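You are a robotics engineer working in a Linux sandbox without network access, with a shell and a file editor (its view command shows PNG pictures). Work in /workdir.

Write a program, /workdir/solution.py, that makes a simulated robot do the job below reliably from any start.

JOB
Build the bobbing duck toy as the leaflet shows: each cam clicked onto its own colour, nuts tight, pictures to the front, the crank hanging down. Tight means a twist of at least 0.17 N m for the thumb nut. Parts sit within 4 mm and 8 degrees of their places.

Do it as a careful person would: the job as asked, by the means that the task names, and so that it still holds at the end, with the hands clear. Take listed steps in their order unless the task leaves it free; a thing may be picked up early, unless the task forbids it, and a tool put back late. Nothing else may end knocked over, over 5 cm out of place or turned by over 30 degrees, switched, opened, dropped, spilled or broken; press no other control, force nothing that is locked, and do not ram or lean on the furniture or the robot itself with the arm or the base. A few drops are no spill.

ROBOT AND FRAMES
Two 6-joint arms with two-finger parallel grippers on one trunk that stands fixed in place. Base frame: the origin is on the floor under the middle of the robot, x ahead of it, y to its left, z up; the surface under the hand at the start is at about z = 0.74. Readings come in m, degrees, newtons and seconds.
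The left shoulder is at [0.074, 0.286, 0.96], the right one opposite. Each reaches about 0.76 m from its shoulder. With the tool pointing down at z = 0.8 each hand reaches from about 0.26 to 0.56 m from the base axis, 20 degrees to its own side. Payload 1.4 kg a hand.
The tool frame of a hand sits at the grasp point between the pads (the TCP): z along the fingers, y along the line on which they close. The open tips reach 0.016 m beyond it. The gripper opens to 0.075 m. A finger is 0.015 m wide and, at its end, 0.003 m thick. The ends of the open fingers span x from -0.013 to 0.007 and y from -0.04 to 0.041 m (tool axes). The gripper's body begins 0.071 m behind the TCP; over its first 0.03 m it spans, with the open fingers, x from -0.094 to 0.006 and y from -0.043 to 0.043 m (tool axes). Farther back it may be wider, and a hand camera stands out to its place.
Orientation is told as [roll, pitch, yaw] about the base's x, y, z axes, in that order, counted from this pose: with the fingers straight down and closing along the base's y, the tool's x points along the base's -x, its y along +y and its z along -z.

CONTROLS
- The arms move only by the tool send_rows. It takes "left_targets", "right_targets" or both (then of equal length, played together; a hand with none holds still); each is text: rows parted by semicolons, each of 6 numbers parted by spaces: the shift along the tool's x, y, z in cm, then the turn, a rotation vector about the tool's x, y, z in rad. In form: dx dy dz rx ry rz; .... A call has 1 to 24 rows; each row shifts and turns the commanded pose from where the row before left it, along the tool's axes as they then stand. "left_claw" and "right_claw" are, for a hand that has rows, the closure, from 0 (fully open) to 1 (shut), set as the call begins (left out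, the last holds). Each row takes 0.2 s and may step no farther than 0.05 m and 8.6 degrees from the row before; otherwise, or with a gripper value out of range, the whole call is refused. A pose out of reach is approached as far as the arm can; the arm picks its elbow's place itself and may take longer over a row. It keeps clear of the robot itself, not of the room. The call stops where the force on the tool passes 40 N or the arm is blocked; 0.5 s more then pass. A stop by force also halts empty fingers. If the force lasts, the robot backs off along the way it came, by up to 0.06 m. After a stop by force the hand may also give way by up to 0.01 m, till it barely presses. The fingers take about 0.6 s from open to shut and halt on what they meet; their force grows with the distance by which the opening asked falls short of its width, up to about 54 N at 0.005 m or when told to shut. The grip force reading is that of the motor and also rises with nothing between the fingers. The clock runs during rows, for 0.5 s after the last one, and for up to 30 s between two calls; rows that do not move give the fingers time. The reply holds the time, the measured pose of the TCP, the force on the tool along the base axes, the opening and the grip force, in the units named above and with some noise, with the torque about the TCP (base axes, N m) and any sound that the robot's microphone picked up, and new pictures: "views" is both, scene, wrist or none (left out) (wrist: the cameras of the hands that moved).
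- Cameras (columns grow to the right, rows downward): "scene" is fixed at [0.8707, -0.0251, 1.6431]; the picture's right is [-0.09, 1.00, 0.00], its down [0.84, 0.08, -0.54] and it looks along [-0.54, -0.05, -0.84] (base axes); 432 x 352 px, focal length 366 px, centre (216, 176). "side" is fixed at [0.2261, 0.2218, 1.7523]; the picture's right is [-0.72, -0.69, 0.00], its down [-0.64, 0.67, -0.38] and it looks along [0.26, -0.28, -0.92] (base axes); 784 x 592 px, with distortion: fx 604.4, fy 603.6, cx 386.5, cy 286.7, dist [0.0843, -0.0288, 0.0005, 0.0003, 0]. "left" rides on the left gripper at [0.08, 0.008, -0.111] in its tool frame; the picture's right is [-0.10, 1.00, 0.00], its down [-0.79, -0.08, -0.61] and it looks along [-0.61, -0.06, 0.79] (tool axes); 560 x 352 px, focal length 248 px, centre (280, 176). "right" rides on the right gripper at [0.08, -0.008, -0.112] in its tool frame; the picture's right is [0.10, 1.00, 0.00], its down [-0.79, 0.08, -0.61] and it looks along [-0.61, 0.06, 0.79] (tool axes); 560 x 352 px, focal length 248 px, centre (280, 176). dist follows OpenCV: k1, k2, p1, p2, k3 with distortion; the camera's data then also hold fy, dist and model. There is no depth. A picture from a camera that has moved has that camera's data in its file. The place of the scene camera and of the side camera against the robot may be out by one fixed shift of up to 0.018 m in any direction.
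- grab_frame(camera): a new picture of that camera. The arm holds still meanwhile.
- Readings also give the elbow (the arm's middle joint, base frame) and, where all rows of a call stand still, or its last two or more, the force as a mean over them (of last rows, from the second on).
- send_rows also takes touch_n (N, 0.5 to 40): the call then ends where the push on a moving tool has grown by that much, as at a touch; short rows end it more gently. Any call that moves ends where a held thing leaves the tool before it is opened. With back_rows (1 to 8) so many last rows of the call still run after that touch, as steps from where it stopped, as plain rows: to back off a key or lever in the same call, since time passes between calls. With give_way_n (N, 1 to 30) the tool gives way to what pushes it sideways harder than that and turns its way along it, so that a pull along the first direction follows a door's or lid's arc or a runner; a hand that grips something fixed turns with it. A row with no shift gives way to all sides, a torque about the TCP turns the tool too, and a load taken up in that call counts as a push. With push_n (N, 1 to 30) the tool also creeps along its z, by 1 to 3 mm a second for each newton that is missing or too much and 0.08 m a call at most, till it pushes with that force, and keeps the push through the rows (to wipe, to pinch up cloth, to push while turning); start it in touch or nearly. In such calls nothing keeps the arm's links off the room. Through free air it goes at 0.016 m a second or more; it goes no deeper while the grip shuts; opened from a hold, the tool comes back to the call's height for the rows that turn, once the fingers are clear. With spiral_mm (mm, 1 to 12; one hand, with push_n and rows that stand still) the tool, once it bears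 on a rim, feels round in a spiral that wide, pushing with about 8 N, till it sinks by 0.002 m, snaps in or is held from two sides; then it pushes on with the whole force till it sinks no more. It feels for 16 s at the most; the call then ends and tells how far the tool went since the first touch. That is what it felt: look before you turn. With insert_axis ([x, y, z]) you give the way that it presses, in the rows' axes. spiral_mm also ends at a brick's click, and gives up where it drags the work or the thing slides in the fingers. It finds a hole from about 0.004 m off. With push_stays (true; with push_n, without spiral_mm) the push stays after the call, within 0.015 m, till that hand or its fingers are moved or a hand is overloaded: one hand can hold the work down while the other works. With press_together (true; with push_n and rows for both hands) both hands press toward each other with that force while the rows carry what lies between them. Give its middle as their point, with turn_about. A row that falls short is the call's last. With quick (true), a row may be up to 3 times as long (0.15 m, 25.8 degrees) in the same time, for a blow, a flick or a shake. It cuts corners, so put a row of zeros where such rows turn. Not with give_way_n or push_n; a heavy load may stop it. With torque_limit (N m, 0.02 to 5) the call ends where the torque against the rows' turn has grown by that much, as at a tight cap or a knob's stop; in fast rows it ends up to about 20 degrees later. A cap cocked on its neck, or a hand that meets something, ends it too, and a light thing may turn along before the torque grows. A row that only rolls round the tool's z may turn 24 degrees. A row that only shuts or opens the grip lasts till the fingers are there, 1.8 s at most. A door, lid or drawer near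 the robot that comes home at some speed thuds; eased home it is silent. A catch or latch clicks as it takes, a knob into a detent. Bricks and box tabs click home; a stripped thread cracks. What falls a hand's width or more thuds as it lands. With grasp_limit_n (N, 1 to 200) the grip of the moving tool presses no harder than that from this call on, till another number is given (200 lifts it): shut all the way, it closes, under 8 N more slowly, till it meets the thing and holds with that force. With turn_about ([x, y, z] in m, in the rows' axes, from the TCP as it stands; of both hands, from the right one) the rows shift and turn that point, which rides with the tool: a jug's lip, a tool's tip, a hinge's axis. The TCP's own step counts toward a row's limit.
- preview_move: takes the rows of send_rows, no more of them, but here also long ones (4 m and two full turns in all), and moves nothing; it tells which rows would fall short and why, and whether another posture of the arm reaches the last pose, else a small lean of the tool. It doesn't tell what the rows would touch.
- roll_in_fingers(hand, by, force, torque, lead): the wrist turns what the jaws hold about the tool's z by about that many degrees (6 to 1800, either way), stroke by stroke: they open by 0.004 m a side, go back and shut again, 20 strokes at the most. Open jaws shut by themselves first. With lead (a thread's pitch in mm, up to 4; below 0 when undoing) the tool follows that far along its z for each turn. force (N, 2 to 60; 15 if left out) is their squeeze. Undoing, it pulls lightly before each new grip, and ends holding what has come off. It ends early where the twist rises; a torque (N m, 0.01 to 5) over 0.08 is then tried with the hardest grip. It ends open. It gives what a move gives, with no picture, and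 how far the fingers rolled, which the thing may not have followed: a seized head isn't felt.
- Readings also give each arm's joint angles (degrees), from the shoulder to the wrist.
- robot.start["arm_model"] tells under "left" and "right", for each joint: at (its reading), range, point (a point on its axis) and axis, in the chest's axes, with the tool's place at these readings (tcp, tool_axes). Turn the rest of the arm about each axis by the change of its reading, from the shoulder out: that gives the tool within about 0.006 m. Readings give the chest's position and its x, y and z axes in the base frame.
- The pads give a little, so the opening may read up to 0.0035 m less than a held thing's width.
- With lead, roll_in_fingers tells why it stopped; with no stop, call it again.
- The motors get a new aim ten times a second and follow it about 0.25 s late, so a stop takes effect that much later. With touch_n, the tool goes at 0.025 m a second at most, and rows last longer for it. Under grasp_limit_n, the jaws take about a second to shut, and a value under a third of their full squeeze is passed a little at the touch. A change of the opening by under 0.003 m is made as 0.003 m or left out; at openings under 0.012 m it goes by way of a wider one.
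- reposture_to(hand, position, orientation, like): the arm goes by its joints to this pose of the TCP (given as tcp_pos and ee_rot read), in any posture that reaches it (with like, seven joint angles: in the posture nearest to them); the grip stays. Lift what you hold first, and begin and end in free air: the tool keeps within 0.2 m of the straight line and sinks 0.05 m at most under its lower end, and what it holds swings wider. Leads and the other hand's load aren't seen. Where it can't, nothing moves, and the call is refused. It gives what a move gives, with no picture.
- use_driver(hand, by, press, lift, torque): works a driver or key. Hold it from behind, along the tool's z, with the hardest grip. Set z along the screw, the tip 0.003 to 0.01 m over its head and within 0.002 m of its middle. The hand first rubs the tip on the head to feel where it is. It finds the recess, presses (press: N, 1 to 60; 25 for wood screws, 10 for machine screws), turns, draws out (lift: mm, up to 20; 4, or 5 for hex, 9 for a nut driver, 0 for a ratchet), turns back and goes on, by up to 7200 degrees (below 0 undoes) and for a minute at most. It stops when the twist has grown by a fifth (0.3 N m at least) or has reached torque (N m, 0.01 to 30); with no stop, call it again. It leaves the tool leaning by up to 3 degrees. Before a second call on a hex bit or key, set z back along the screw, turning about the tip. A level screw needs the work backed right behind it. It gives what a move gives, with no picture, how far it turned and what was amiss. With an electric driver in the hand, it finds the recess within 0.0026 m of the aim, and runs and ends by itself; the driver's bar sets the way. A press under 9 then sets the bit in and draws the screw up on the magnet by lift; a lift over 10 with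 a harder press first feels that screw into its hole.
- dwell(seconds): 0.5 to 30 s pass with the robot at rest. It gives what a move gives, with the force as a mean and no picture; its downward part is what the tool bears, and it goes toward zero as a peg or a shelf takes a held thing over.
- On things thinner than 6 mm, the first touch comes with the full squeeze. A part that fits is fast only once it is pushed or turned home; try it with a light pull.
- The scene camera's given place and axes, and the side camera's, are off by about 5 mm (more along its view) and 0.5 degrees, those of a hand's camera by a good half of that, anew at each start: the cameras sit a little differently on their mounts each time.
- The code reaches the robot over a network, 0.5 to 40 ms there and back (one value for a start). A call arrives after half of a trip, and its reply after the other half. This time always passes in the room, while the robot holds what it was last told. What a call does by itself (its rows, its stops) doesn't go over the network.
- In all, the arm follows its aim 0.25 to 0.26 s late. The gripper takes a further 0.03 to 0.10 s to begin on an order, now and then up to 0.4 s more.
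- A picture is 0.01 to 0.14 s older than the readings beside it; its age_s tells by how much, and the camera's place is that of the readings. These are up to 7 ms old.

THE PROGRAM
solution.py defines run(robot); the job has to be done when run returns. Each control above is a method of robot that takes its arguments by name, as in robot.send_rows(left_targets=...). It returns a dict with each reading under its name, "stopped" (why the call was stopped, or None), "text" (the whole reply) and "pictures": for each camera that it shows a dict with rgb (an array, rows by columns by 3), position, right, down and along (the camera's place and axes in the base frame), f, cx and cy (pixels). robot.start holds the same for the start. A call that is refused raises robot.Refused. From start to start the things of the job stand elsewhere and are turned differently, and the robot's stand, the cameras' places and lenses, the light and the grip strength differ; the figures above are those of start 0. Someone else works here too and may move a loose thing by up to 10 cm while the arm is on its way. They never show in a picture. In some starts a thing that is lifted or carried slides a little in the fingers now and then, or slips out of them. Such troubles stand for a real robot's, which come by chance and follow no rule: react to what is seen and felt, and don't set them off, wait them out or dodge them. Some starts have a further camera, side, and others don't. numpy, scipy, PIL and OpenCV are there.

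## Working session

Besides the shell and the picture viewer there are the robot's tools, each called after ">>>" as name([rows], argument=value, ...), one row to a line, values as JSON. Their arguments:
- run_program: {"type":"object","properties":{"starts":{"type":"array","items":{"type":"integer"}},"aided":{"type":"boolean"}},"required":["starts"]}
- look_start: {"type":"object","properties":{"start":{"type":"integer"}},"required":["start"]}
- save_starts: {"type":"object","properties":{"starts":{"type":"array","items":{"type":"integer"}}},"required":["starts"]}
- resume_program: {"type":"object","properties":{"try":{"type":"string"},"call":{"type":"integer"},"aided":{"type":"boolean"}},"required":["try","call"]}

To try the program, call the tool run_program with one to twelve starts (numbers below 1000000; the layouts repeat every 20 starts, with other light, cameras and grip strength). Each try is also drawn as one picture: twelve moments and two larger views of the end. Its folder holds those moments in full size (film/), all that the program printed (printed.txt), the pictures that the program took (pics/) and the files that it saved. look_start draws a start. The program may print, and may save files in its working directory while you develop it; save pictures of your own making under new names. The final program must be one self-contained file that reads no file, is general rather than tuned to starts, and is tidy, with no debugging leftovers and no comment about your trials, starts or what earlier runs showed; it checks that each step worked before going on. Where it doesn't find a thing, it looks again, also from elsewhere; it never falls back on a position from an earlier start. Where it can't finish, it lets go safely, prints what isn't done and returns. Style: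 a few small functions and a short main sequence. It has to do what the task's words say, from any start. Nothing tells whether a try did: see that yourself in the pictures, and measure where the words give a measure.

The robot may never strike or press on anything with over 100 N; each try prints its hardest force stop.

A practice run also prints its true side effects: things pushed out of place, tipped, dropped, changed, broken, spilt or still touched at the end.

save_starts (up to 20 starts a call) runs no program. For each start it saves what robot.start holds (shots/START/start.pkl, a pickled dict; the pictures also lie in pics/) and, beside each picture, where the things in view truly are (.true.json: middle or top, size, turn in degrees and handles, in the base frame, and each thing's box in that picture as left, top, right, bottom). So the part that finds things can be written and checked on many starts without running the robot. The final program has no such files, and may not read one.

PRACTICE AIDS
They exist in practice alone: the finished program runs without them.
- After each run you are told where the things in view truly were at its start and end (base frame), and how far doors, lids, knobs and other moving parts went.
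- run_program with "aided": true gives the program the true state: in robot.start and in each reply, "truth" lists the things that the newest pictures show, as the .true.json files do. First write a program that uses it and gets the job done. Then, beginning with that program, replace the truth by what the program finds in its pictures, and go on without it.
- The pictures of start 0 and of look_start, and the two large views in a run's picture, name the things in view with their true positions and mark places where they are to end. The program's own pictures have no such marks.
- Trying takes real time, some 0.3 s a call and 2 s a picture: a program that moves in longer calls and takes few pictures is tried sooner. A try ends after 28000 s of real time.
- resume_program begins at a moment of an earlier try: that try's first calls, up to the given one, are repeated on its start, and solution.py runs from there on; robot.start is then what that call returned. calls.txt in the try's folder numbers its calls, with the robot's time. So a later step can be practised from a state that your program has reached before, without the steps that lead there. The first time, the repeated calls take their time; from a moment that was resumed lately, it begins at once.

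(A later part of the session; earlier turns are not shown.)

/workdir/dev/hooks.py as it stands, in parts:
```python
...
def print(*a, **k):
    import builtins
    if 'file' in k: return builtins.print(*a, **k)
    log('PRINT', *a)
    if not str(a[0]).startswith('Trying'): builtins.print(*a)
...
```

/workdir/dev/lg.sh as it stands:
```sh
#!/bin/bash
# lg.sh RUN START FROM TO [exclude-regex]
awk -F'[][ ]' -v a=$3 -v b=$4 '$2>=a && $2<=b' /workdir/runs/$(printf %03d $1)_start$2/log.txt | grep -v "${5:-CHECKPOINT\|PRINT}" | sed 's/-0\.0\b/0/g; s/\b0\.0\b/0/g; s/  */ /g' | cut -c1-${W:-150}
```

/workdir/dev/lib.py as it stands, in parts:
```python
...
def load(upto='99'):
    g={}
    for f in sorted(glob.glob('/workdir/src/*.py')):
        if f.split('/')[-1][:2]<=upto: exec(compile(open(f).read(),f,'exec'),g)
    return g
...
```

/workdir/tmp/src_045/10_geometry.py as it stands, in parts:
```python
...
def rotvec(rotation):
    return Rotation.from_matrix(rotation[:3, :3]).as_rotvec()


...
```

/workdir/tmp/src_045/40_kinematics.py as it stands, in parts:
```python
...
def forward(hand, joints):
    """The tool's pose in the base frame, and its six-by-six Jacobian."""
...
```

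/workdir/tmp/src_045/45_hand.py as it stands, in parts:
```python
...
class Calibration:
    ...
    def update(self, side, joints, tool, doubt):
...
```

View /workdir/tmp/a.png

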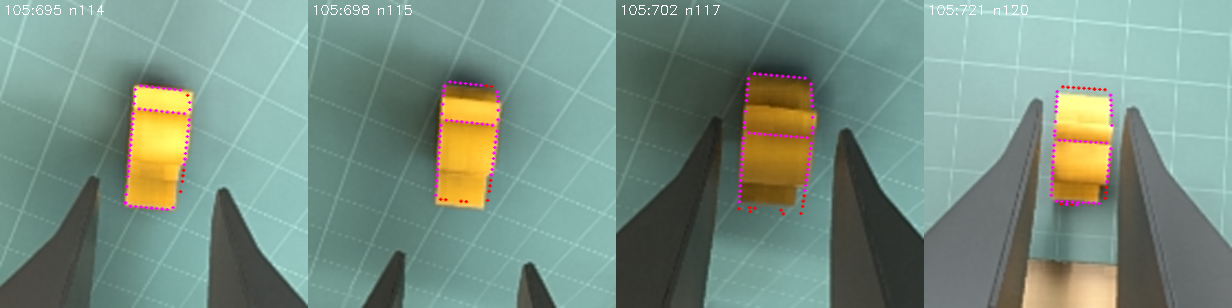

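```bash
cd /workdir; cat > dev/sd.py <<'E'
"""sd.py RUN START FROM TO: sends"""
import pickle,sys,numpy as np
np.set_printoptions(precision=1,suppress=True,linewidth=200)
R=pickle.load(open('/workdir/runs/%03d_start%s/sends.pkl'%(int(sys.argv[1]),sys.argv[2]),'rb'))
for r in R:
    if int(sys.argv[3])<=r['call']<=int(sys.argv[4]): print(r['call'],r['side'][0],'n%d'%len(r['aims']),'w%.1f'%r['width'],r['force'],r['tool'][:3,3],'lag',np.degrees(r['aims'][-1]-r['joints']),'' if r['ok'] else 'NOK',*r['options'].values())
E
bash dev/lg.sh 45 100 236 258; python3 dev/sd.py 45 100 246 256;  bash dev/lg.sh 45 101 556 572; python3 dev/sd.py 45 101 563 570; bash dev/lg.sh 45 102 650 664; python3 dev/sd.py 45 102 655 662; bash dev/lg.sh 45 105 574 588; python3 dev/sd.py 45 105 580 586
```

```text
[238 417] LOOK 46 l (0 -1.0 -0.2 | -0.6 0.3 0) 0.98/553 1.00/195 0.96/56 base(0.4 -0.7 0 | 0 0 0.1) 
[240 419] LOOK 47 l (0.3 1.2 0.2 | 0 0.1 0.1) 0.97/552 0.98/191 1.00/66 
[245 431] stroke l False turned 180.0 w 23.7 0.08 0.06 0.03
[249 437] LOOK 48 l (-0.9 -1.3 0.3 | -0.1 0 -0.3) 0.98/561 0.98/172 1.00/74 
[252 440] TROUBLE the left hand did not get to its grip
[255 443] LOOK 49 l (0.7 1.0 -0.6 | 0 0 0.2) 0.97/541 1.00/201 1.00/52 
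[258 446] LOOK 50 l (0.2 0.2 0.3 | 0 0 0) 0.98/557 0.98/187 0.99/69 
246 l n1 w23.7 [2.5, -1.6, -0.7] [ 17.4  82.1 130.8] lag [-0.  -0.1  0.  -0.1  0.1  0. ] 
247 l n3 w38.7 [-1.6, 0.7, -0.7] [ 17.3  82.1 130.5] lag [-0.  -0.1 -0.1 -0.   0.1  0. ]  0.4806924101198402
248 l n13 w38.7 [0.2, 0.2, -0.4] [ 14.5  77.5 131.5] lag [-0.2  0.6 -0.2 -0.1  0.1  0.3]  True
249 l n1 w38.7 [-3.9, 2.6, 0.6] [ 14.1  77.2 131.4] lag [-0.1  0.6 -0.2 -0.1  0.   0.3]  wrist
250 l n1 w38.7 [0.7, 0.5, 0.4] [ 14.2  76.  131.8] lag [ 0.4 -0.1  0.4 -0.3  0.4  0.4] 
251 l n1 w38.7 [-2.4, 1.9, -1.1] [ 13.5  77.8 129.4] lag [ 0.3 -0.1 -0.1  0.1  0.1  0.3] 
252 l n1 w38.7 [-4.5, 3.6, -0.6] [ 15.7  76.5 134.6] lag [-0.  -0.2  0.5 -0.5  0.3 -0. ] 
253 l n3 w38.7 [-3.2, 2.9, -1.8] [ 15.8  76.3 136.1] lag [-0.  -0.   0.2 -0.4  0.   0.1]  0.4806924101198402
254 l n5 w38.7 [2.1, -1.3, -0.1] [ 13.7  77.7 154.6] lag [ 0.  -0.7  0.   0.  -0.  -0.1] 
255 l n1 w38.7 [3.2, -2.3, 0.0] [ 13.7  77.7 154.7] lag [ 0.  -0.7  0.   0.  -0.  -0.1]  wrist
256 l n1 w38.7 [-2.2, 0.9, -0.8] [ 15.7  77.5 162.3] lag [-0.4 -0.2  0.3 -0.2  0.   0.1] 
[562 961] stroke r False turned 2100.0 w 23.2 0.11 0.08 0.08 0.07 0.05 0.08 0.08 0.02 0.08 0.02 0.04 0.08 0.02 0.06
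[566 968] LOOK 81 r (-0.5 1.1 0.1 | 0 -0.1 0.2) 0.96/680 0.90/171 0.93/223 
[569 970] TROUBLE the right hand did not get to its grip
[572 974] LOOK 82 r (-0.2 -0.5 -0.5 | -0.2 0.1 0) 0.98/685 0.96/170 0.93/199 
563 r n1 w23.2 [-1.9, -1.0, -0.8] [ 14.8 -79.6 124.4] lag [ 0.1 -0.6  0.6 -0.6 -0.1  0.1] 
564 r n3 w39.1 [-0.7, 0.4, -0.4] [ 15.1 -79.4 126.2] lag [ 0.1 -0.3  0.7 -0.6 -0.  -0. ]  0.4806924101198402
565 r n15 w39.1 [-6.8, -4.6, -1.0] [ 16.5 -82.2 125.9] lag [-0.   0.4  0.2 -0.3 -0.4  0.9]  True
566 r n1 w39.1 [-3.4, -2.4, -0.7] [ 16.8 -81.9 126. ] lag [-0.   0.4  0.2 -0.2 -0.4  0.9]  wrist
567 r n1 w39.1 [0.9, 1.0, -0.1] [ 17.2 -81.3 125.3] lag [-0.4 -0.3  0.7 -0.4 -0.   0.6] 
568 r n1 w39.1 [2.9, 2.3, 0.1] [ 15.8 -83.7 123.8] lag [-0.3 -0.3  0.4 -0.  -0.   0.6] 
569 r n1 w39.1 [3.3, 1.9, 0.2] [ 19.  -81.1 127.9] lag [ 0.  -0.3  0.6 -0.7 -0.1  0.3] 
570 r n3 w39.1 [-1.8, -0.6, -0.4] [ 19.  -81.1 127.7] lag [ 0.  -0.3  0.4 -0.3 -0.   0.2]  0.4806924101198402
[652 1103] LOOK 93 l (1.1 0.2 0.3 | 0 -0.3 0.1) 0.85/415 0.96/546 
[652 1103] fit navy wave ok 0.91/131 (0 0.1 0 | 0 0.2 0) s1
[657 1108] LOOK 94 l (-0.1 0.3 -0.2 | 0 0 0) 0.88/427 0.96/570 
[657 1108] fit navy wave ok 0.89/131 (0 0 0 | 0 0 0.2) s0
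[661 1112] TROUBLE the left hand did not get to its grip
[661 1112] take navy wave left w4 lean 20 leeway 18
[664 1116] LOOK 95 l (-0.2 -0.5 -0.1 | 0 0 -0.1) 0.84/415 0.95/541 
[664 1116] fit navy wave ok 0.87/128 (0 0.1 0 | 0 0 -0.1) s0
655 l n1 w17.6 [4.6, 1.2, -0.4] [ 54.9 297.   76.6] lag [-0.6 -0.   0.5 -0.6 -1.3  0.6] 
656 l n5 w17.6 [-0.4, 0.9, 1.0] [ 56.  296.8  52.2] lag [-0.6  0.3  0.9 -0.9 -1.4  0.6] 
657 l n1 w17.6 [0.4, 0.9, 1.6] [ 55.9 296.8  52.3] lag [-0.6  0.4  0.8 -0.9 -1.4  0.6]  wrist
658 l n4 w17.6 [-1.6, 0.2, 0.8] [ 54.9 296.8  46.1] lag [-0.6  0.4  0.4 -0.6 -1.3  0.7] 
659 l n1 w17.6 [-0.9, 0.4, -0.5] [ 55.9 296.7  46.4] lag [-0.6 -0.1  0.  -0.4 -1.3  0.7] 
660 l n1 w17.6 [0.2, 0.0, 0.1] [ 55.9 296.7  46.4] lag [-0.6 -0.1 -0.  -0.1 -1.3  0.8] 
661 l n1 w17.6 [-0.4, 0.0, 0.4] [ 56.  296.7  46.4] lag [-0.6 -0.2  0.1 -0.2 -1.3  0.8] 
662 l n3 w17.6 [-1.9, -0.2, 0.6] [ 56.  298.2  46.4] lag [-0.2 -0.2  0.1 -0.2 -0.7  0.5]  0.7603195739014648
[576 1045] LOOK 91 r (-0.1 -0.2 -0.1 | 0 0.1 -0.1) 0.94/457 0.99/453 0.95/105 
[576 1045] fit red cam's rod ok 0.91/51 (0.2 0.1 0 | 0.4 -0.4 0.7) s1
[576 1045] DONE red cam's rod (-0.8 0 -0.1 | 0 -0.1 0.1)
[576 1045] take green cam's rod right w10 lean 5 leeway 13
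[579 1053] LOOK 92 r (0 0.2 0.1 | -0.1 0 0.1) 0.99/555 1.00/73 
[579 1053] fit green cam's rod ok 0.89/51 (0 -0.1 0 | -1.1 -0.3 0.2) s1
[581 1056] LOOK 93 r (0 0.1 0.3 | 0 0 0) 0.98/549 1.00/78 
[581 1056] fit green cam's rod ok 0.83/67 (-0.1 0 0 | -0.6 -0.1 0.1) s1
[585 1059] TROUBLE the right hand did not get to its grip
[585 1059] take green cam's rod right w10 lean 3 leeway 13
580 r n5 w24.0 [-0.3, 0.5, 0.7] [ 122.5 -267.1   79.1] lag [ 0.4  0.6 -0.  -0.2 -0.6 -0.5] 
581 r n1 w24.0 [0.1, -1.3, 1.0] [ 122.4 -267.1   79.2] lag [ 0.4  0.6 -0.  -0.2 -0.6 -0.5]  wrist
582 r n3 w24.0 [-2.6, 0.2, -0.1] [ 121.8 -266.7   73.6] lag [ 0.4  0.4  0.1 -0.3 -0.5 -0.5] 
583 r n1 w24.0 [-5.1, 1.0, -0.3] [ 122.6 -266.9   73.9] lag [ 0.1 -0.1 -0.4 -0.1 -0.4 -0.4] 
584 r n1 w24.0 [5.4, -1.2, -1.9] [ 125.7 -267.6   76. ] lag [ 0.1 -0.8 -0.1 -0.3 -0.1 -0.1] 
585 r n1 w24.0 [3.3, 0.0, -0.1] [ 121.9 -267.1   72.7] lag [ 0.1 -0.  -0.2  0.3 -0.1  0.2] 
586 r n3 w24.0 [0.7, 0.2, 0.3] [ 121.7 -267.1   72.5] lag [ 0.1 -0.1 -0.  -0.1 -0.2  0. ]  0.6804260985352862
```

```bash
cd /workdir; grep -n "carry right bulrush\|carry left bulrush\|carry teal\|carry navy" runs/045_start102/log.txt | cut -c1-80; awk '/carry right bulrush/{f=1} /carry left bulrush/{f=0} f' runs/045_start102/log.txt | grep -v 'PRINT' | sed 's/-0\.0\b/0/g; s/\b0\.0\b/0/g; s/  */ /g' | cut -c1-130 | head -90
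```

```text
334:[553 979] CHECKPOINT carry teal wave call 553
390:[648 1090] CHECKPOINT carry navy wave call 648
398:[661 1112] CHECKPOINT carry navy wave call 661
562:[887 1422] CHECKPOINT carry right bulrush call 887
635:[1032 1579] CHECKPOINT carry left bulrush call 1032
[887 1422] CHECKPOINT carry right bulrush call 887
[887 1422] take right bulrush left w4 lean 10 leeway 27
[892 1436] LOOK 133 l (0.8 -0.2 0.3 | -0.1 -0.2 0.1) 0.95/606 0.97/382 0.99/74 base(0.2 1.1 0 | 0 0 0.1) 
[892 1436] fit right bulrush ok 0.82/45 (-0.1 -0.1 0 | 0 0 0) s0
[897 1441] LOOK 134 l (0.4 -0.4 0.1 | -0.1 -0.1 0) 0.96/618 0.99/381 1.00/69 
[897 1441] fit right bulrush ok 0.86/66 (0 0 0 | 0 0 0.1) s0
[903 1447] take -> width 2.9/2.9 grasp off (2.2 0 -0.1 | 0 0.4 0)
[903 1447] put right bulrush -> base (-48.7 -72.0 24.0 | 0 -3.0 0)
[905 1453] LOOK 135 l (-1.0 0.6 -1.0 | 0.2 0.3 -0.1) 0.93/420 0.91/46 0.98/113 base(-0.4 -0.6 0 | 0 0 -0.2) 
[905 1453] fit right bulrush ok 0.89/56 (0.5 0.3 0.2 | 0.4 -0.3 -0.1) s1
[907 1455] LOOK 136 l (0 0.2 0 | 0 0 0) 0.94/399 0.00/0 0.99/123 
[907 1455] fit right bulrush ok 0.90/53 (0.5 0.3 0.2 | 0.4 -0.3 -0.1) s1
[913 1460] slide_in [0. 0.] from (-0.5 3.4 7.1 | 0.5 0.2 0)
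[915 1462] press 2 () (-2.0 2.9 6.5 | 0.3 0.1 0) -> (-1.7 3.1 6.3 | -0.2 -0.3 0) [0.3, 0.2, 5.4]
[915 1462] slide_in -> False (-1.7 3.1 6.3 | -0.2 -0.3 0)
[917 1464] LOOK 137 l (0.4 0.6 -0.2 | 0.1 0 0.1) 0.94/392 0.50/4 0.99/125 
[917 1464] fit right bulrush ok 0.92/56 (0.5 0.2 0.2 | 0.3 -0.3 -0.2) s1
[923 1469] slide_in [0. 0.] from (-0.5 4.0 6.5 | 0.6 0.2 0.1)
[925 1472] press 2 () (-1.4 3.7 6.2 | 0.4 0 -0.1) -> (-0.9 3.9 6.3 | -0.2 -0.4 0) [3.7, -4.6, 7.1]
[925 1472] slide_in -> False (-0.9 3.9 6.3 | -0.2 -0.4 0)
[927 1473] LOOK 138 l (-0.2 -0.3 0 | 0 0 -0.1) 0.94/400 0.75/4 0.99/122 
[927 1473] fit right bulrush ok 0.92/56 (0.6 0.2 0.2 | 0.3 -0.3 -0.1) s1
[933 1478] slide_in [ 0. -1.3] from (-1.7 4.1 6.4 | 0.8 0.4 0)
[935 1480] press 2 () (-2.2 3.9 6.3 | 0.6 0.2 0.1) -> (-2.0 4.2 6.1 | 0 -0.3 0.2) [2.3, -3.6, 7.2]
[935 1480] slide_in -> False (-2.0 4.2 6.1 | 0 -0.3 0.2)
[937 1482] LOOK 139 l (0.1 0 0.2 | 0 0 0) 0.93/395 0.80/5 0.97/132 
[937 1482] fit right bulrush ok 0.85/56 (0.6 0.3 0.2 | 0.4 -0.3 -0.1) s1
[943 1487] slide_in [-0. 1.3] from (-1.9 5.2 6.9 | 0.8 0.3 0)
[945 1490] press 2 () (-2.2 5.6 6.6 | 0.5 0.1 0) -> (-2.0 5.5 6.3 | 0 -0.3 0) [1.8, -2.3, 6.1]
[945 1490] slide_in -> False (-2.0 5.5 6.3 | 0 -0.3 0)
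[947 1491] LOOK 140 l (-0.3 -0.4 0 | 0 0 -0.1) 0.92/398 0.75/4 0.99/129 
[947 1491] fit right bulrush ok 0.92/56 (0.6 0.3 0.2 | 0.4 -0.3 -0.1) s1
[953 1496] slide_in [0.9 0. ] from (-2.2 4.6 6.6 | 0.8 0.5 -0.1)
[955 1499] press 2 () (-1.7 3.8 6.3 | 0.4 0.2 0) -> (-1.6 4.1 6.2 | -0.2 -0.4 0.1) [1.7, -2.8, 7.8]
[955 1499] slide_in -> False (-1.6 4.1 6.2 | -0.2 -0.4 0.1)
[957 1500] LOOK 141 l (0.1 0.1 -0.1 | 0 0 0) 0.93/401 0.75/4 0.99/125 
[957 1500] fit right bulrush ok 0.90/56 (0.6 0.3 0.2 | 0.4 -0.3 -0.1) s1
[963 1505] slide_in [-0.9 -0. ] from (-1.8 3.3 6.7 | 0.5 0.2 0)
[965 1508] press 2 () (-2.6 3.4 6.2 | 0.5 0.2 0) -> (-2.5 3.9 6.2 | -0.1 -0.4 0.1) [-2.8, 3.3, 4.8]
[965 1508] slide_in -> False (-2.5 3.9 6.2 | -0.1 -0.4 0.1)
[967 1510] LOOK 142 l (0.3 0.1 -0.2 | 0 0 0) 0.93/386 1.00/4 0.98/128 
[967 1510] fit right bulrush ok 0.85/56 (0.5 0.3 0.2 | 0.4 -0.3 -0.1) s1
[973 1515] slide_in [ 0. -2.6] from (-1.3 1.8 6.9 | 0.7 0.3 0.1)
[975 1517] press 2 () (-2.3 2.4 5.9 | 0.7 0.2 0) -> (-1.8 2.0 6.0 | -0.3 -0.5 0) [2.9, -3.1, 7.6]
[975 1517] slide_in -> False (-1.8 2.0 6.0 | -0.3 -0.5 0)
[977 1519] LOOK 143 l (0.2 0.3 0.1 | 0 0 0.1) 0.92/402 0.80/5 0.98/125 
[977 1519] fit right bulrush ok 0.90/55 (0.6 0.2 0.2 | 0.3 -0.3 -0.1) s2
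[983 1524] slide_in [-0. 2.6] from (-2.4 5.7 6.6 | 0.5 0.3 0)
[985 1526] press 2 () (-2.7 6.7 5.8 | 0.5 0.4 -0.2) -> (-2.6 6.5 6.3 | -0.3 -0.2 -0.1) [2.8, -3.2, 6.6]
[985 1526] slide_in -> False (-2.6 6.5 6.3 | -0.3 -0.2 -0.1)
[987 1528] LOOK 144 l (-0.6 -0.4 -0.2 | 0 0 -0.1) 0.93/392 0.75/4 0.98/133 
[987 1528] fit right bulrush ok 0.92/57 (0.6 0.2 0.2 | 0.3 -0.3 -0.1) s1
[993 1533] slide_in [0. 0.] from (-3.4 6.9 6.0 | 0.9 0.6 -0.1)
[995 1535] press 2 () (-4.2 6.7 5.9 | 0.9 0.6 0.1) -> (-4.0 6.8 6.0 | -0.1 -0.2 0.2) [2.8, -3.8, 7.3]
[995 1535] slide_in -> False (-4.0 6.8 6.0 | -0.1 -0.2 0.2)
[997 1537] LOOK 145 l (0.3 -0.1 0 | 0 -0.1 0) 0.94/386 0.75/4 0.98/131 
[997 1537] fit right bulrush ok 0.92/57 (0.6 0.3 0.2 | 0.4 -0.3 -0.1) s1
[1003 1542] slide_in [ 1.3 -1.3] from (-1.7 5.2 6.1 | 0.7 0.4 0.1)
[1005 1544] press 2 () (-2.3 4.9 6.2 | 1.0 0.5 0) -> (-1.8 5.2 5.9 | -0.2 -0.3 0.1) [1.6, -2.6, 7.5]
[1005 1544] slide_in -> False (-1.8 5.2 5.9 | -0.2 -0.3 0.1)
[1007 1546] LOOK 146 l (-0.3 -0.1 0.1 | 0 0 0) 0.93/392 1.00/2 0.98/133 
[1007 1546] fit right bulrush ok 0.90/56 (0.6 0.2 0.2 | 0.3 -0.3 -0.1) s1
[1013 1551] slide_in [-1.3 1.3] from (-2.3 4.8 7.5 | 0.6 0.2 0)
[1015 1553] press 2 () (-2.1 4.3 6.0 | 0.4 0.2 0) -> (-1.9 4.2 6.4 | -0.2 -0.3 0.1) [2.2, -2.9, 7.2]
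[1015 1553] slide_in -> False (-1.9 4.2 6.4 | -0.2 -0.3 0.1)
[1017 1555] LOOK 147 l (0.5 0.5 0 | 0 0 0.1) 0.93/401 0.67/3 0.99/126 
[1017 1555] fit right bulrush ok 0.90/57 (0.6 0.3 0.2 | 0.4 -0.3 -0.1) s1
[1023 1560] slide_in [-1.3 -1.3] from (-0.3 0.1 5.7 | 0.3 -0.1 0.1)
[1025 1562] press 2 ((0, 0, 0),) (0 0.2 -3.8 | 0.1 -0.4 0) -> (0.1 0.2 -6.6 | 0 -0.5 0) [3.3, -4.6, 4.0]
[1025 1562] slide_in -> True (0.1 0.2 -6.6 | 0 -0.5 0)
[1032 1579] LOOK 148 r (0 -0.5 -0.1 | 0.1 0.3 0.1) 0.90/592 0.84/230 0.98/328 base(-0.6 -0.7 0 | 0 0 0) 
[1032 1579] fit right bulrush ok 0.86/107 (0.2 0.6 0.1 | -0.3 0.1 -0.1) s1
[1032 1579] DONE right bulrush (0 0 0 | 0 0 0)
```

```bash
cd /workdir; sed -n 128,150p src/45_hand.py; bash dev/lg.sh 45 102 392 408; python3 dev/sd.py 45 102 394 412; python3 dev/sd.py 45 102 905 925; grep -n "^40[0-3]" runs/045_start102/calls.txt | cut -c1-250
```

```text
        self.command = forward(self.side, self.aim)[0]
        angles = Rotation.from_matrix(self.command[:3, :3] @ POINTING_DOWN).as_euler("xyz", degrees=True)
        self.read(self.robot.reposture_to(hand=self.side, position=list(self.command[:3, 3] / 1000), orientation=list(angles)))

    def send(self, aims, **options):
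        """Plays joint aims as rows; false if the robot stopped on the way."""
        length = 3 if options.get("quick") else 1
        aims = [part for a, b in zip([self.aim, *aims], aims)
                for part in np.linspace(a, b, int(row_share(self.side, a, b) / length) + 2)[1:]]
        for first in range(0, len(aims), 24):
            rows, command = rows_text(self.command, [forward(self.side, aim)[0] for aim in aims[first:first + 24]])
            reply = self.robot.send_rows(**{f"{self.side}_targets": rows}, **options)
            self.twist = reply[f"{self.side}_wrist_torque"][2]
            if reply["stopped"] or "out of reach" in reply["text"]:
                self.read(reply)
                self.take_up_command()
                self.check_hold()
                return False
            self.aim, self.command = aims[:first + 24][-1], command
            self.read(reply, self.aim)
            self.check_hold()
        return True

[393 695] LOOK 62 r (3.0 0.4 0.6 | -0.1 -0.4 0.1) 0.97/791 0.78/82 
[393 695] fit right nut ok 0.93/64 (0.2 0 0 | 0 0 -0.4) s0
[396 698] LOOK 63 r (-0.3 0 0.2 | 0 0.1 0) 0.95/726 0.77/96 
[396 698] fit right nut ok 0.83/70 (-0.1 -0.1 0 | 0 0 0) s0
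[396 698] search right nut none least 0.93 1.6s
[400 704] take -> width 23.0/23.0 grasp off (0.6 0 0.6 | 0 0 0)
[400 704] put right nut -> base (16.0 -80.0 110.0 | 0 0 -150.0)
[401 707] STOPPED send_rows stopped in row 8 (right hand): the held thing left the tool; the commanded pose is now the measured one
[402 708] TROUBLE the right nut slipped out of the fingers
[404 712] LOOK 64 r (-0.4 0.1 -0.6 | 0 0.1 0) 0.85/664 0.96/117 0.99/232 
[404 712] search right nut (-68.1 -259.0 0 | 0 0 -0.4) least 0.65 0.6s
[404 712] take right nut right w25 lean 10 leeway 29
[407 721] LOOK 65 r (0.1 -0.1 0.5 | -0.1 0 0) 0.92/719 0.79/84 0.99/132 
[407 721] fit right nut ok 0.88/61 (0.4 -0.1 0 | 0 0 -0.1) s0
394 r n1 w38.7 [1.8, 0.0, 0.9] [-120.2 -289.2   50.1] lag [ 0.   0.   0.4 -0.1 -0.6 -0.3] 
395 r n5 w38.7 [0.5, -0.1, 1.5] [-123.4 -290.1   23.1] lag [-0.   0.5  0.1 -0.1 -0.2  0.1] 
396 r n1 w38.7 [0.2, -0.2, 1.0] [-123.4 -290.1   23.1] lag [-0.   0.5  0.1 -0.1 -0.2  0.1]  wrist
397 r n3 w38.7 [-0.9, 1.2, 0.6] [-125.2 -289.5   18.7] lag [-0.   0.6  0.2 -0.6  0.1  0. ] 
398 r n1 w38.7 [0.3, 0.2, -1.2] [-122.6 -290.    18.3] lag [ 0.   0.  -0.6  0.  -0.3 -0.2] 
399 r n3 w23.0 [0.4, 0.3, 0.0] [-122.6 -290.    18.4] lag [ 0.   0.  -0.1  0.1 -0.1 -0.1]  1.0
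400 r n6 w23.0 [-0.5, -0.9, -0.5] [-122.9 -290.    40.5] lag [ 0.  -0.6 -0.5  0.4 -0.  -0. ] 
403 r n14 w0.0 [-2.5, -0.3, -0.6] [  -2.1 -230.6  133.6] lag [ 0.1  0.  -0.2  0.  -0.1  0.2] 
404 r n1 w0.0 [-1.5, -0.5, -0.7] [  -2.1 -230.6  133.6] lag [ 0.1  0.1 -0.2  0.  -0.1  0.2]  wrist
405 r n3 w39.0 [0.8, -0.3, 0.7] [  -2.4 -230.5  133. ] lag [ 0.   0.  -0.   0.1 -0.  -0.1]  0.4806924101198402
406 r n9 w39.0 [1.1, 0.2, 0.3] [ -71.8 -257.8   48.3] lag [-0.1  0.2 -0.5  0.2 -0.3 -0.2] 
407 r n1 w39.0 [0.5, 1.1, 0.9] [ -71.8 -257.9   48.3] lag [-0.1  0.2 -0.5  0.2 -0.2 -0.2]  wrist
408 r n1 w39.0 [-1.9, -0.5, 0.6] [ -71.4 -258.3   48.7] lag [-0.3  0.7 -0.6  0.1 -0.4 -0.1] 
409 r n5 w39.0 [-0.6, -0.5, 1.8] [ -70.1 -258.5   22.7] lag [-0.   0.4  0.3 -0.3 -0.4  0.1] 
410 r n1 w39.0 [0.4, -0.4, 1.5] [ -70.1 -258.5   22.7] lag [-0.   0.4  0.3 -0.3 -0.4  0.1]  wrist
411 r n3 w39.0 [-0.9, 0.3, 0.4] [ -71.1 -258.8   17.1] lag [-0.3  0.2  0.4 -0.6 -0.4 -0.4] 
412 r n1 w39.0 [1.4, -0.7, -2.2] [ -70.2 -258.6   17.7] lag [-0.  -0.7  0.  -0.  -0.4 -0.1] 
905 l n1 w2.9 [-0.3, 1.2, -0.1] [-53.2 -66.6 121. ] lag [-0.1  0.3 -0.6  0.  -0.2  0.3]  wrist
906 l n3 w2.9 [0.1, -0.3, 1.8] [-54.2 -66.3 102.8] lag [-0.1  0.4 -0.1 -0.2 -0.8  0.5] 
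907 l n1 w2.9 [-0.1, -0.1, 0.3] [-54.2 -66.3 102.8] lag [-0.1  0.4 -0.1 -0.2 -0.8  0.5]  wrist
908 l n1 w2.9 [0.2, 0.5, -1.0] [-54.2 -66.8 102.7] lag [-0.1 -0.5 -1.2  0.2 -0.6  0.4] 
909 l n1 w2.9 [1.3, -1.7, 0.7] [-54.2 -66.3 102.9] lag [-0.1  0.  -1.3  0.6 -0.7  0. ] 
910 l n1 w2.9 [0.8, -0.8, 0.1] [-54.8 -66.6 102.7] lag [-0.1  0.  -1.5  0.7 -0.6  0.6] 
911 l n1 w2.9 [1.3, -1.4, -0.4] [-54.8 -66.  102.9] lag [-0.1  0.  -1.5  0.7 -0.3  0.6] 
912 l n1 w2.9 [-1.5, 2.0, -0.7] [-55.1 -65.6 102.7] lag [-0.1 -0.  -1.5  0.7 -0.3  0.3] 
913 l n1 w2.9 [0.4, -0.7, -0.4] [-54.9 -65.6 103. ] lag [-0.1  0.1 -1.5  0.7 -0.6  0.1] 
914 l n4 w2.9 [3.5, -3.8, 6.9] [-56.4 -65.9 102.3] lag [-0.3  1.4 -0.1 -0.9 -0.6  0.5] 
915 l n3 w2.9 [0.3, 0.2, 5.4] [-56.7 -65.1 102.1] lag [-0.   1.5  0.  -0.1 -0.6  0.3] 
916 l n3 w2.9 [-1.9, 2.9, -1.1] [-57.2 -64.3 102.8] lag [-0.1 -0.6 -1.6  1.4 -0.3  0.3] 
917 l n1 w2.9 [-1.2, 1.2, -0.7] [-57.8 -63.3 102.9] lag [-0.1 -0.7 -1.5  1.  -0.3  0.3]  wrist
918 l n1 w2.9 [-2.7, 3.5, -0.4] [-55.2 -64.7 103.2] lag [-0.2  1.2 -2.2  1.1 -0.7  0.3] 
919 l n1 w2.9 [-2.1, 3.0, 0.5] [-55.2 -64.7 102.1] lag [-0.5  0.9 -1.6  0.6 -0.7  0.4] 
920 l n1 w2.9 [-0.6, -0.5, 1.1] [-54.8 -65.1 102.4] lag [-0.1  0.3 -1.5  0.7 -0.7  0.2] 
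921 l n1 w2.9 [0.9, 0.4, -0.2] [-54.8 -65.1 102.4] lag [-0.1  0.2 -1.5  0.7 -0.7  0.3] 
922 l n1 w2.9 [0.0, 0.2, -0.1] [-54.8 -65.1 102.4] lag [-0.1  0.2 -1.5  0.7 -0.7  0.3] 
923 l n1 w2.9 [0.7, -0.5, 1.2] [-54.8 -65.1 102.4] lag [-0.1  0.2 -1.5  0.7 -0.7  0.3] 
924 l n4 w2.9 [2.4, -2.1, 6.7] [-55.8 -65.1 102. ] lag [-0.4  1.6 -0.2 -0.9 -0.7  0.4] 
925 l n3 w2.9 [3.7, -4.6, 7.1] [-55.9 -64.1 102.1] lag [-0.1  1.8 -0.2  0.1 -0.6  0.3] 
400:400 704.4 s send_rows
401:401 707.1 s send_rows
402:402 707.8 s reposture_to
403:403 711.3 s send_rows
```

```bash
cd /workdir; cat src/40_kinematics.py | sed -n 1,104p; cat > dev/t46.py <<'E'
from lib import *
G=load(); globals().update(G)
import pickle,sys
np.set_printoptions(precision=2,suppress=True,linewidth=200)
for s in sys.argv[2:]:
    R=pickle.load(open('/workdir/runs/%03d_start%s/sends.pkl'%(int(sys.argv[1]),s),'rb'))
    for side in ('left','right'):
        rs=[r for r in R if r['side']==side and np.linalg.norm(r['force'])<4]
        out=[]
        for ch in np.array_split(np.arange(len(rs)),4):
            d=np.array([np.r_[(forward(side,rs[i]['aims'][-1])[0]-forward(side,rs[i]['joints'])[0])[:3,3],np.degrees(rotvec(forward(side,rs[i]['aims'][-1])[0][:3,:3]@forward(side,rs[i]['joints'])[0][:3,:3].T))] for i in ch])
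            out.append('%d:%s'%(rs[ch[0]]['call'],np.round(np.median(d,0),1)))
        print(s,side[0],*out)
E
cd dev; python3 t46.py 45 100 101 102 103 106
```

```text
# ---------------------------------------------------------------- kinematics

POINTING_DOWN = np.diag([-1.0, 1.0, -1.0])
UPPER_ARM, FOREARM, FOREARM_BEND = 264.0, np.hypot(245, 60), np.arctan2(60, 245)
WRIST_LINK, WRIST_IN_TOOL = 74.1, np.array([-44.0, 0.0, -166.2])
LOWER_LIMITS = np.radians([-140, -85, 34, -85, -85, -115])
UPPER_LIMITS = np.radians([140, 115, 172, 85, 85, 115])
ROW_UNITS, ROW_RESOLUTION = np.repeat([10.0, 1.0], 3), np.repeat([100, 10000], 3)
SIDE = {"left": 1, "right": -1}


def arm_root(hand):
    return np.array([60.0, 300.0 * SIDE[hand], 960.0])


def forward(hand, joints):
    """The tool's pose in the base frame, and its six-by-six Jacobian."""
    links = ((0, 0, 0), (20, 0, 0), (0, 0, UPPER_ARM), (245, 0, 60), (0, 0, -WRIST_LINK), (0, 0, 0))
    angles = joints - np.radians([0, 0, 90, 90, 0, 0])
    frame, points, axes = pose(arm_root(hand)), [], []
    for link, axis, angle in zip(links, (Z, Y, Y, Y, X, Z), angles):
        frame = frame @ pose(link, turn(axis, np.degrees(angle)))
        points.append(frame[:3, 3])
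        axes.append(frame[:3, :3] @ axis)
    tool = frame @ pose(rotation=POINTING_DOWN) @ pose(-WRIST_IN_TOOL)
    return tool, np.r_[np.cross(axes, tool[:3, 3] - points).T, np.transpose(axes)]


def joints_for(hand, tool):
    """The joint angles for one pose of the tool or for many; a stretched elbow where it is out of reach."""
    axes = tool[..., :3, :3]
    x, y, z = (axes @ WRIST_IN_TOOL + tool[..., :3, 3] - arm_root(hand)).T
    swing = np.arctan2(y, x)
    first, second, third = np.swapaxes((axes @ POINTING_DOWN).T, 0, 1)
    ahead, aside = np.cos(swing) * first + np.sin(swing) * second, np.cos(swing) * second - np.sin(swing) * first
    pitch, lean, roll = np.arctan2(ahead[2], third[2]), -np.arcsin(aside[2].clip(-1, 1)), np.arctan2(aside[0], aside[1])
    out, up = np.hypot(x, y) - 20 + WRIST_LINK * np.sin(pitch), z + WRIST_LINK * np.cos(pitch)
    bend = np.arccos(np.clip((out ** 2 + up ** 2 - UPPER_ARM ** 2 - FOREARM ** 2) / (2 * UPPER_ARM * FOREARM), -1, 1))
    shoulder = np.arctan2(out, up) - np.arctan2(FOREARM * np.sin(bend), UPPER_ARM + FOREARM * np.cos(bend))
    elbow = bend + FOREARM_BEND
    return np.array([swing, shoulder, elbow, pitch + np.pi - shoulder - elbow, lean, roll]).T


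def joint_leeway(joints):
    """How many degrees the joint nearest to its limit has left; those of an opening elbow count for little."""
    return np.degrees(np.minimum((joints - LOWER_LIMITS) * (1, 1, 0.3, 1, 1, 1), UPPER_LIMITS - joints).min(-1))


def raised(hand, joints, height):
    """Joint angles that hold the tool higher, and otherwise as nearly the same as their limits allow."""
    target = shifted(forward(hand, joints)[0], height * Z)
    exact = joints_for(hand, target)
    joints = exact.clip(LOWER_LIMITS, UPPER_LIMITS)
    weights = np.array([0.2, 0.2, 1, 60, 60, 60])
    for _ in range(0 if joint_leeway(exact) >= 0 else 5):
        place, jacobian = forward(hand, joints)
        miss = np.r_[target[:3, 3] - place[:3, 3], rotvec(target[:3, :3] @ place[:3, :3].T)]
        joints = joints + lsq_linear(np.r_[jacobian * weights[:, None], 10 * np.eye(6)], np.r_[miss * weights, np.zeros(6)],
                                     (LOWER_LIMITS - joints, UPPER_LIMITS - joints), "bvls").x
    return joints


def read_joints(hand, reply):
    """The joint angles, from all the readings that tell of them."""
    side = SIDE[hand]
    told = np.radians(np.delete(reply[f"{hand}_joint angles"], 2) - np.array([0, 0, 0, 0, 90, 0]))
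    joints = told * [-side, 1, 1, 1, side, side]
    tool, jacobian = forward(hand, joints)
    rotation = Rotation.from_euler("xyz", reply[f"{hand}_ee_rot"], degrees=True).as_matrix() @ POINTING_DOWN
    miss = np.r_[np.multiply(reply[f"{hand}_tcp_pos"], 1000) - tool[:3, 3], rotvec(rotation @ tool[:3, :3].T)]
    weights = np.r_[np.full(3, 1 / 0.1), np.full(3, 1 / 0.001)]
    rows = np.r_[jacobian * weights[:, None], np.eye(6) / 0.001]
    return joints + np.linalg.lstsq(rows, np.r_[miss * weights, np.zeros(6)], rcond=None)[0]


def rows_text(command, poses):
    """The rows that lead the commanded pose through the poses, and the pose that they leave it in."""
    rows = []
    for place in poses:
        digits = difference(command, place) / ROW_UNITS * ROW_RESOLUTION
        step = np.round(digits) * (np.abs(digits).max() > 1) / ROW_RESOLUTION
        command = nudged(command, step * ROW_UNITS)
        rows.append(" ".join(f"{value:.4f}" for value in step))
    return "; ".join(rows), command


def joint_steps(start, end, degrees=3.0):
    count = int(np.degrees(np.linalg.norm((end - start) * (1, 1, 1, 0.8, 0.6, 0.5))) / degrees) + 1
    return list(np.linspace(start, end, count + 1)[1:])


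def row_share(hand, start, end):
    """How much of a row's length it takes to get from some joint angles to others."""
    step = difference(forward(hand, start)[0], forward(hand, end)[0])
    return max(np.linalg.norm(step[:3]) / 42, np.degrees(np.linalg.norm(step[3:])) / 7.5)


def thinned(hand, path, corners):
    """The path without its start, in rows of a fair length that keep its corners."""
    rows = [path[0]]
    for i, joints in enumerate(path[1:], 1):
        if row_share(hand, rows[-1], joints) > 0.5 or i in corners or i == len(path) - 1:
            rows += [joints] * (1 + (i in corners))
    return rows[1:]
100 l 4:[ 0.8 -0.3  0.3 -0.  -0.2  0.1] 246:[ 0.  -0.2 -0.   0.  -0.1  0. ] 370:[ 0.2 -0.6 -0.5 -0.2 -0.1  0. ] 597:[-0.2 -0.2 -1.4 -0.2 -0.1  0. ]
100 r 3:[ 0.2 -0.1 -0.3  0.  -0.1 -0. ] 198:[ 0.3  0.4  0.1 -0.1  0.1 -0. ] 522:[-0.1  0.2  0.1 -0.1 -0.1  0.2] 738:[-0.1  0.3 -0.5 -0.1  0.   0.1]
101 l 4:[ 0.1 -0.6  0.3 -0.1 -0.1  0. ] 299:[ 0.2 -0.  -0.1 -0.2  0.2  0.1] 624:[-0.2 -0.5  0.2 -0.1  0.2  0.3] 973:[-0.1 -0.2  0.5 -0.2  0.1  0.2]
101 r 3:[ 0.5  0.6  0.7  0.1 -0.2  0. ] 237:[-0.2  0.2  1.   0.1 -0.1  0.1] 548:[-0.2  0.5  1.1  0.1 -0.3  0.3] 736:[-0.4  0.1  1.1  0.2 -0.2  0.3]
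102 l 4:[ 0.2 -1.1  0.3 -0.2 -0.1  0.1] 574:[ 0.2 -4.5  2.5 -0.9 -0.1  0.1] 912:[-0.  -4.8  4.1 -1.  -0.   0.1] 1116:[ 0.5 -4.   3.4 -1.1  0.1  0.1]
102 r 3:[ 0.1  0.1 -0.6  0.1 -0.   0. ] 203:[ 0.3  0.1  0.4  0.  -0.  -0. ] 472:[ 0.6  0.3  0.7 -0.2 -0.2  0. ] 815:[-0.2  0.6  0.1 -0.2 -0.1 -0.1]
103 l 5:[ 0.3  0.  -0.3  0.  -0.1 -0. ] 249:[ 0.4 -0.2  0.7 -0.1 -0.2 -0. ] 385:[ 0.2 -0.1  0.5 -0.2 -0.   0. ] 767:[ 0.  -0.2 -0.5 -0.2 -0.  -0. ]
103 r 3:[ 0.6  0.6 -0.3  0.1 -0.1  0. ] 176:[0.2 0.4 0.1 0.2 0.1 0. ] 486:[ 0.5  0.3 -0.7  0.1  0.2  0.1] 671:[ 0.3  0.3  0.4  0.2 -0.1  0.2]
106 l 5:[ 0.3 -0.6  0.7 -0.  -0.1 -0. ] 329:[ 0.2  0.2 -0.1  0.   0.1  0.1] 428:[-0.1 -0.3 -0.8 -0.2  0.   0.1] 668:[ 0.3 -0.1 -1.5 -0.2 -0.1  0.1]
106 r 3:[ 0.1  1.   0.7  0.3 -0.2  0.1] 213:[ 0.4 -0.  -0.1  0.3 -0.   0. ] 515:[-0.   0.1 -0.5  0.3  0.1  0.1] 765:[-0.1  0.   0.1  0.5  0.1  0. ]
```

```bash
cd /workdir; seg(){ awk "/carry $2/{f=1} /DONE $2/{if(f){print; exit}} f" runs/045_start$1/log.txt | grep -v 'PRINT\|LOOK\|CHECKP' | grep "${3:-.}" | sed 's/-0\.0\b/0/g; s/\b0\.0\b/0/g; s/  */ /g' | cut -c1-130; }; seg 106 "blue cam" 'hook_on\|turn\|take\|slide' | head -60;  seg 101 "card frog" 'take\|slide_in\|press'; seg 104 "card frog" 'take\|slide_in\|press'
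```

```text
[90 158] take blue cam right w38 lean 0 leeway 21
[99 175] take -> width 36.7/36.7 grasp off (-0.1 0 -0.9 | 0 -0.1 0)
[101 179] turn 1.6
[103 182] turn 0.1
[105 185] hook_on [0. 0.] tilt -10 from (-0.3 0.3 28.9 | 0 0.2 0.4)
[106 189] hook_on -> False (-0.5 0.3 22.8 | 0 0.1 0.3)
[108 191] turn -0.4
[111 195] hook_on [0. 0.] tilt -10 from (-0.5 0.2 28.0 | 0 0 0)
[112 199] hook_on -> False (-0.6 0.6 22.4 | -0.1 0.2 -0.1)
[114 201] turn -1.2
[119 206] hook_on [0. 0.8] tilt -10 from (0.9 0.4 29.1 | 0 -0.3 -0.4)
[120 210] hook_on -> False (-1.0 -0.1 21.9 | -0.2 0 0)
[122 212] turn -24.6
[124 215] hook_on [-0. -0.8] tilt 10 from (-0.1 -0.3 28.6 | 0.1 -0.1 0.1)
[125 219] hook_on -> False (1.1 0 21.9 | 0.2 -0.4 0)
[127 221] turn -12.0
[129 224] hook_on [-0.2 0. ] tilt 10 from (0.5 0.4 29.3 | -0.1 -0.1 -0.2)
[130 228] hook_on -> False (1.2 0.8 22.2 | 0 -0.4 -0.2)
[132 230] turn -16.1
[135 234] hook_on [ 0.2 -0. ] tilt 10 from (0.2 0.7 27.9 | 0.1 -0.1 0.2)
[136 238] hook_on -> False (1.2 1.3 22.1 | 0.3 -0.3 0.1)
[138 240] turn -0.6
[139 242] hook_on [0. 1.6] tilt -10 from (0.4 1.1 29.6 | 0 -0.3 -0.1)
[140 246] hook_on -> False (-1.4 0.8 22.2 | -0.2 0 -0.1)
[142 248] turn -0.9
[144 251] hook_on [-0. -1.6] tilt -10 from (0.1 -1.9 29.0 | 0 0.1 0)
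[145 255] hook_on -> False (-1.4 -2.0 22.0 | -0.2 0.3 -0.1)
[147 257] turn -2.6
[152 263] hook_on [0. 0.] tilt -10 from (-0.1 0.9 29.0 | 0.1 0.1 0.2)
[153 267] hook_on -> False (-1.7 0 22.2 | 0 0.1 0.2)
[155 269] turn -2.5
[156 271] hook_on [-0.3 0.8] tilt -10 from (-1.0 0.5 27.9 | -0.1 0.1 0)
[157 275] hook_on -> False (-1.3 0.6 22.3 | -0.2 0.1 0.3)
[159 277] turn 0.7
[165 282] hook_on [ 0.3 -0.8] tilt -10 from (0.8 -0.3 29.1 | 0 -0.1 0.1)
[167 289] hook_on -> True (-0.2 -0.4 12.6 | 0 -0.1 0.1)
[167 289] slide_in [ 0.3 -0.8] from (-0.2 -0.4 12.6 | 0 -0.1 0.1)
[169 292] slide_in -> True (-0.1 -0.8 -0.9 | -0.2 0.1 0)
[175 299] turn -7.5
[956 1540] take card frog left w4 lean 0 leeway 31
[965 1556] take -> width 3.4/3.4 grasp off (0.1 0 0.8 | 0 0 0)
[971 1565] slide_in [0. 0.] from (1.1 0.4 7.1 | 0.1 -0.1 -0.1)
[973 1568] press 2 () (1.7 -1.4 4.1 | -0.3 -0.4 -0.1) -> (1.6 -1.6 4.2 | -0.4 -0.4 -0.1) [-1.3, 0.2, 3.3]
[973 1568] slide_in -> False (1.6 -1.6 4.2 | -0.4 -0.4 -0.1)
[976 1570] slide_in [0. 0.] from (0.3 -0.4 6.8 | -0.1 0 -0.1)
[978 1573] press 2 () (1.5 -0.5 3.5 | -0.3 -0.2 0) -> (1.6 -0.7 3.5 | -0.3 -0.2 0.1) [-1.8, 1.9, 2.3]
[978 1573] slide_in -> False (1.6 -0.7 3.5 | -0.3 -0.2 0.1)
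[981 1576] slide_in [-0. -1.3] from (1.7 -1.6 8.2 | -0.3 -0.1 0)
[983 1578] press 2 () (1.6 -1.2 3.1 | -0.1 -0.6 -0.1) -> (1.7 -1.1 3.0 | -0.1 -0.6 -0.1) [-0.7, 2.4, 3.1]
[983 1578] slide_in -> False (1.7 -1.1 3.0 | -0.1 -0.6 -0.1)
[986 1581] slide_in [0. 1.3] from (0.1 1.0 6.7 | 0.1 0 -0.2)
[988 1583] press 2 () (0.5 -0.2 3.1 | -0.2 -0.3 0.1) -> (0.4 -0.4 3.3 | -0.1 -0.1 0) [-1.3, 2.4, 2.8]
[988 1583] slide_in -> False (0.4 -0.4 3.3 | -0.1 -0.1 0)
[992 1587] slide_in [ 0.9 -0. ] from (2.3 0 8.7 | 0 0 0.1)
[994 1590] press 2 () (2.2 -0.7 3.3 | -0.3 -0.2 0.2) -> (1.9 -1.2 3.3 | -0.4 -0.1 0.1) [-1.8, 2.2, 3.3]
[994 1590] slide_in -> False (1.9 -1.2 3.3 | -0.4 -0.1 0.1)
[999 1594] slide_in [-0.9 0. ] from (0.4 -0.2 7.6 | 0.1 -0.1 0.3)
[1001 1596] press 2 ((0, 0, 0),) (-0.8 0.3 0.1 | 0.1 -0.1 -0.1) -> (-0.9 0 0.2 | 0 -0.1 -0.1) [-0.1, 0.3, 0.4]
[1001 1596] slide_in -> True (-0.9 0 0.2 | 0 -0.1 -0.1)
[843 1459] take card frog left w4 lean 5 leeway 31
[853 1477] take -> width 3.4/3.4 grasp off (-0.1 0 0 | 0 0 0)
[861 1488] slide_in [0. 0.] from (0.4 -0.2 8.3 | -0.2 0.1 -0.1)
[863 1490] press 2 () (-0.7 1.6 4.4 | -0.1 0 0) -> (-1.1 1.4 4.3 | -0.1 0.1 0) [1.3, 0.1, 3.4]
[863 1490] slide_in -> False (-1.1 1.4 4.3 | -0.1 0.1 0)
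[871 1497] slide_in [0. 0.] from (0.9 -0.5 8.9 | -0.1 -0.1 -0.3)
[873 1499] press 2 () (-0.2 -0.1 3.0 | -0.2 -0.1 0.1) -> (-0.4 -0.1 2.8 | -0.3 -0.1 0) [-0.5, 0.3, 2.5]
[873 1499] slide_in -> False (-0.4 -0.1 2.8 | -0.3 -0.1 0)
[881 1506] slide_in [-0. -1.3] from (0.2 -0.9 7.8 | 0.1 0 0)
[883 1508] press 2 () (0 -1.4 3.7 | -0.1 -0.1 0) -> (0.3 -1.5 3.5 | -0.2 0 0) [1.3, -4.0, 3.4]
[883 1508] slide_in -> False (0.3 -1.5 3.5 | -0.2 0 0)
[889 1513] slide_in [0. 1.3] from (1.2 0.9 8.6 | -0.1 -0.1 -0.1)
[891 1516] press 2 () (-1.3 3.7 3.1 | 0.2 0.1 0.2) -> (-1.5 3.4 3.6 | 0.1 0.2 0.3) [1.4, -1.4, 3.6]
[891 1516] slide_in -> False (-1.5 3.4 3.6 | 0.1 0.2 0.3)
[894 1519] slide_in [ 0.9 -0. ] from (1.9 0.4 8.2 | 0 -0.1 0.1)
[896 1521] press 2 ((0, 0, 0),) (0.9 1.6 0 | 0.2 0 -0.2) -> (0.7 1.4 0 | 0.2 0.1 -0.2) [-0.5, 0.5, 1.2]
[896 1521] slide_in -> True (0.7 1.4 0 | 0.2 0.1 -0.2)
```

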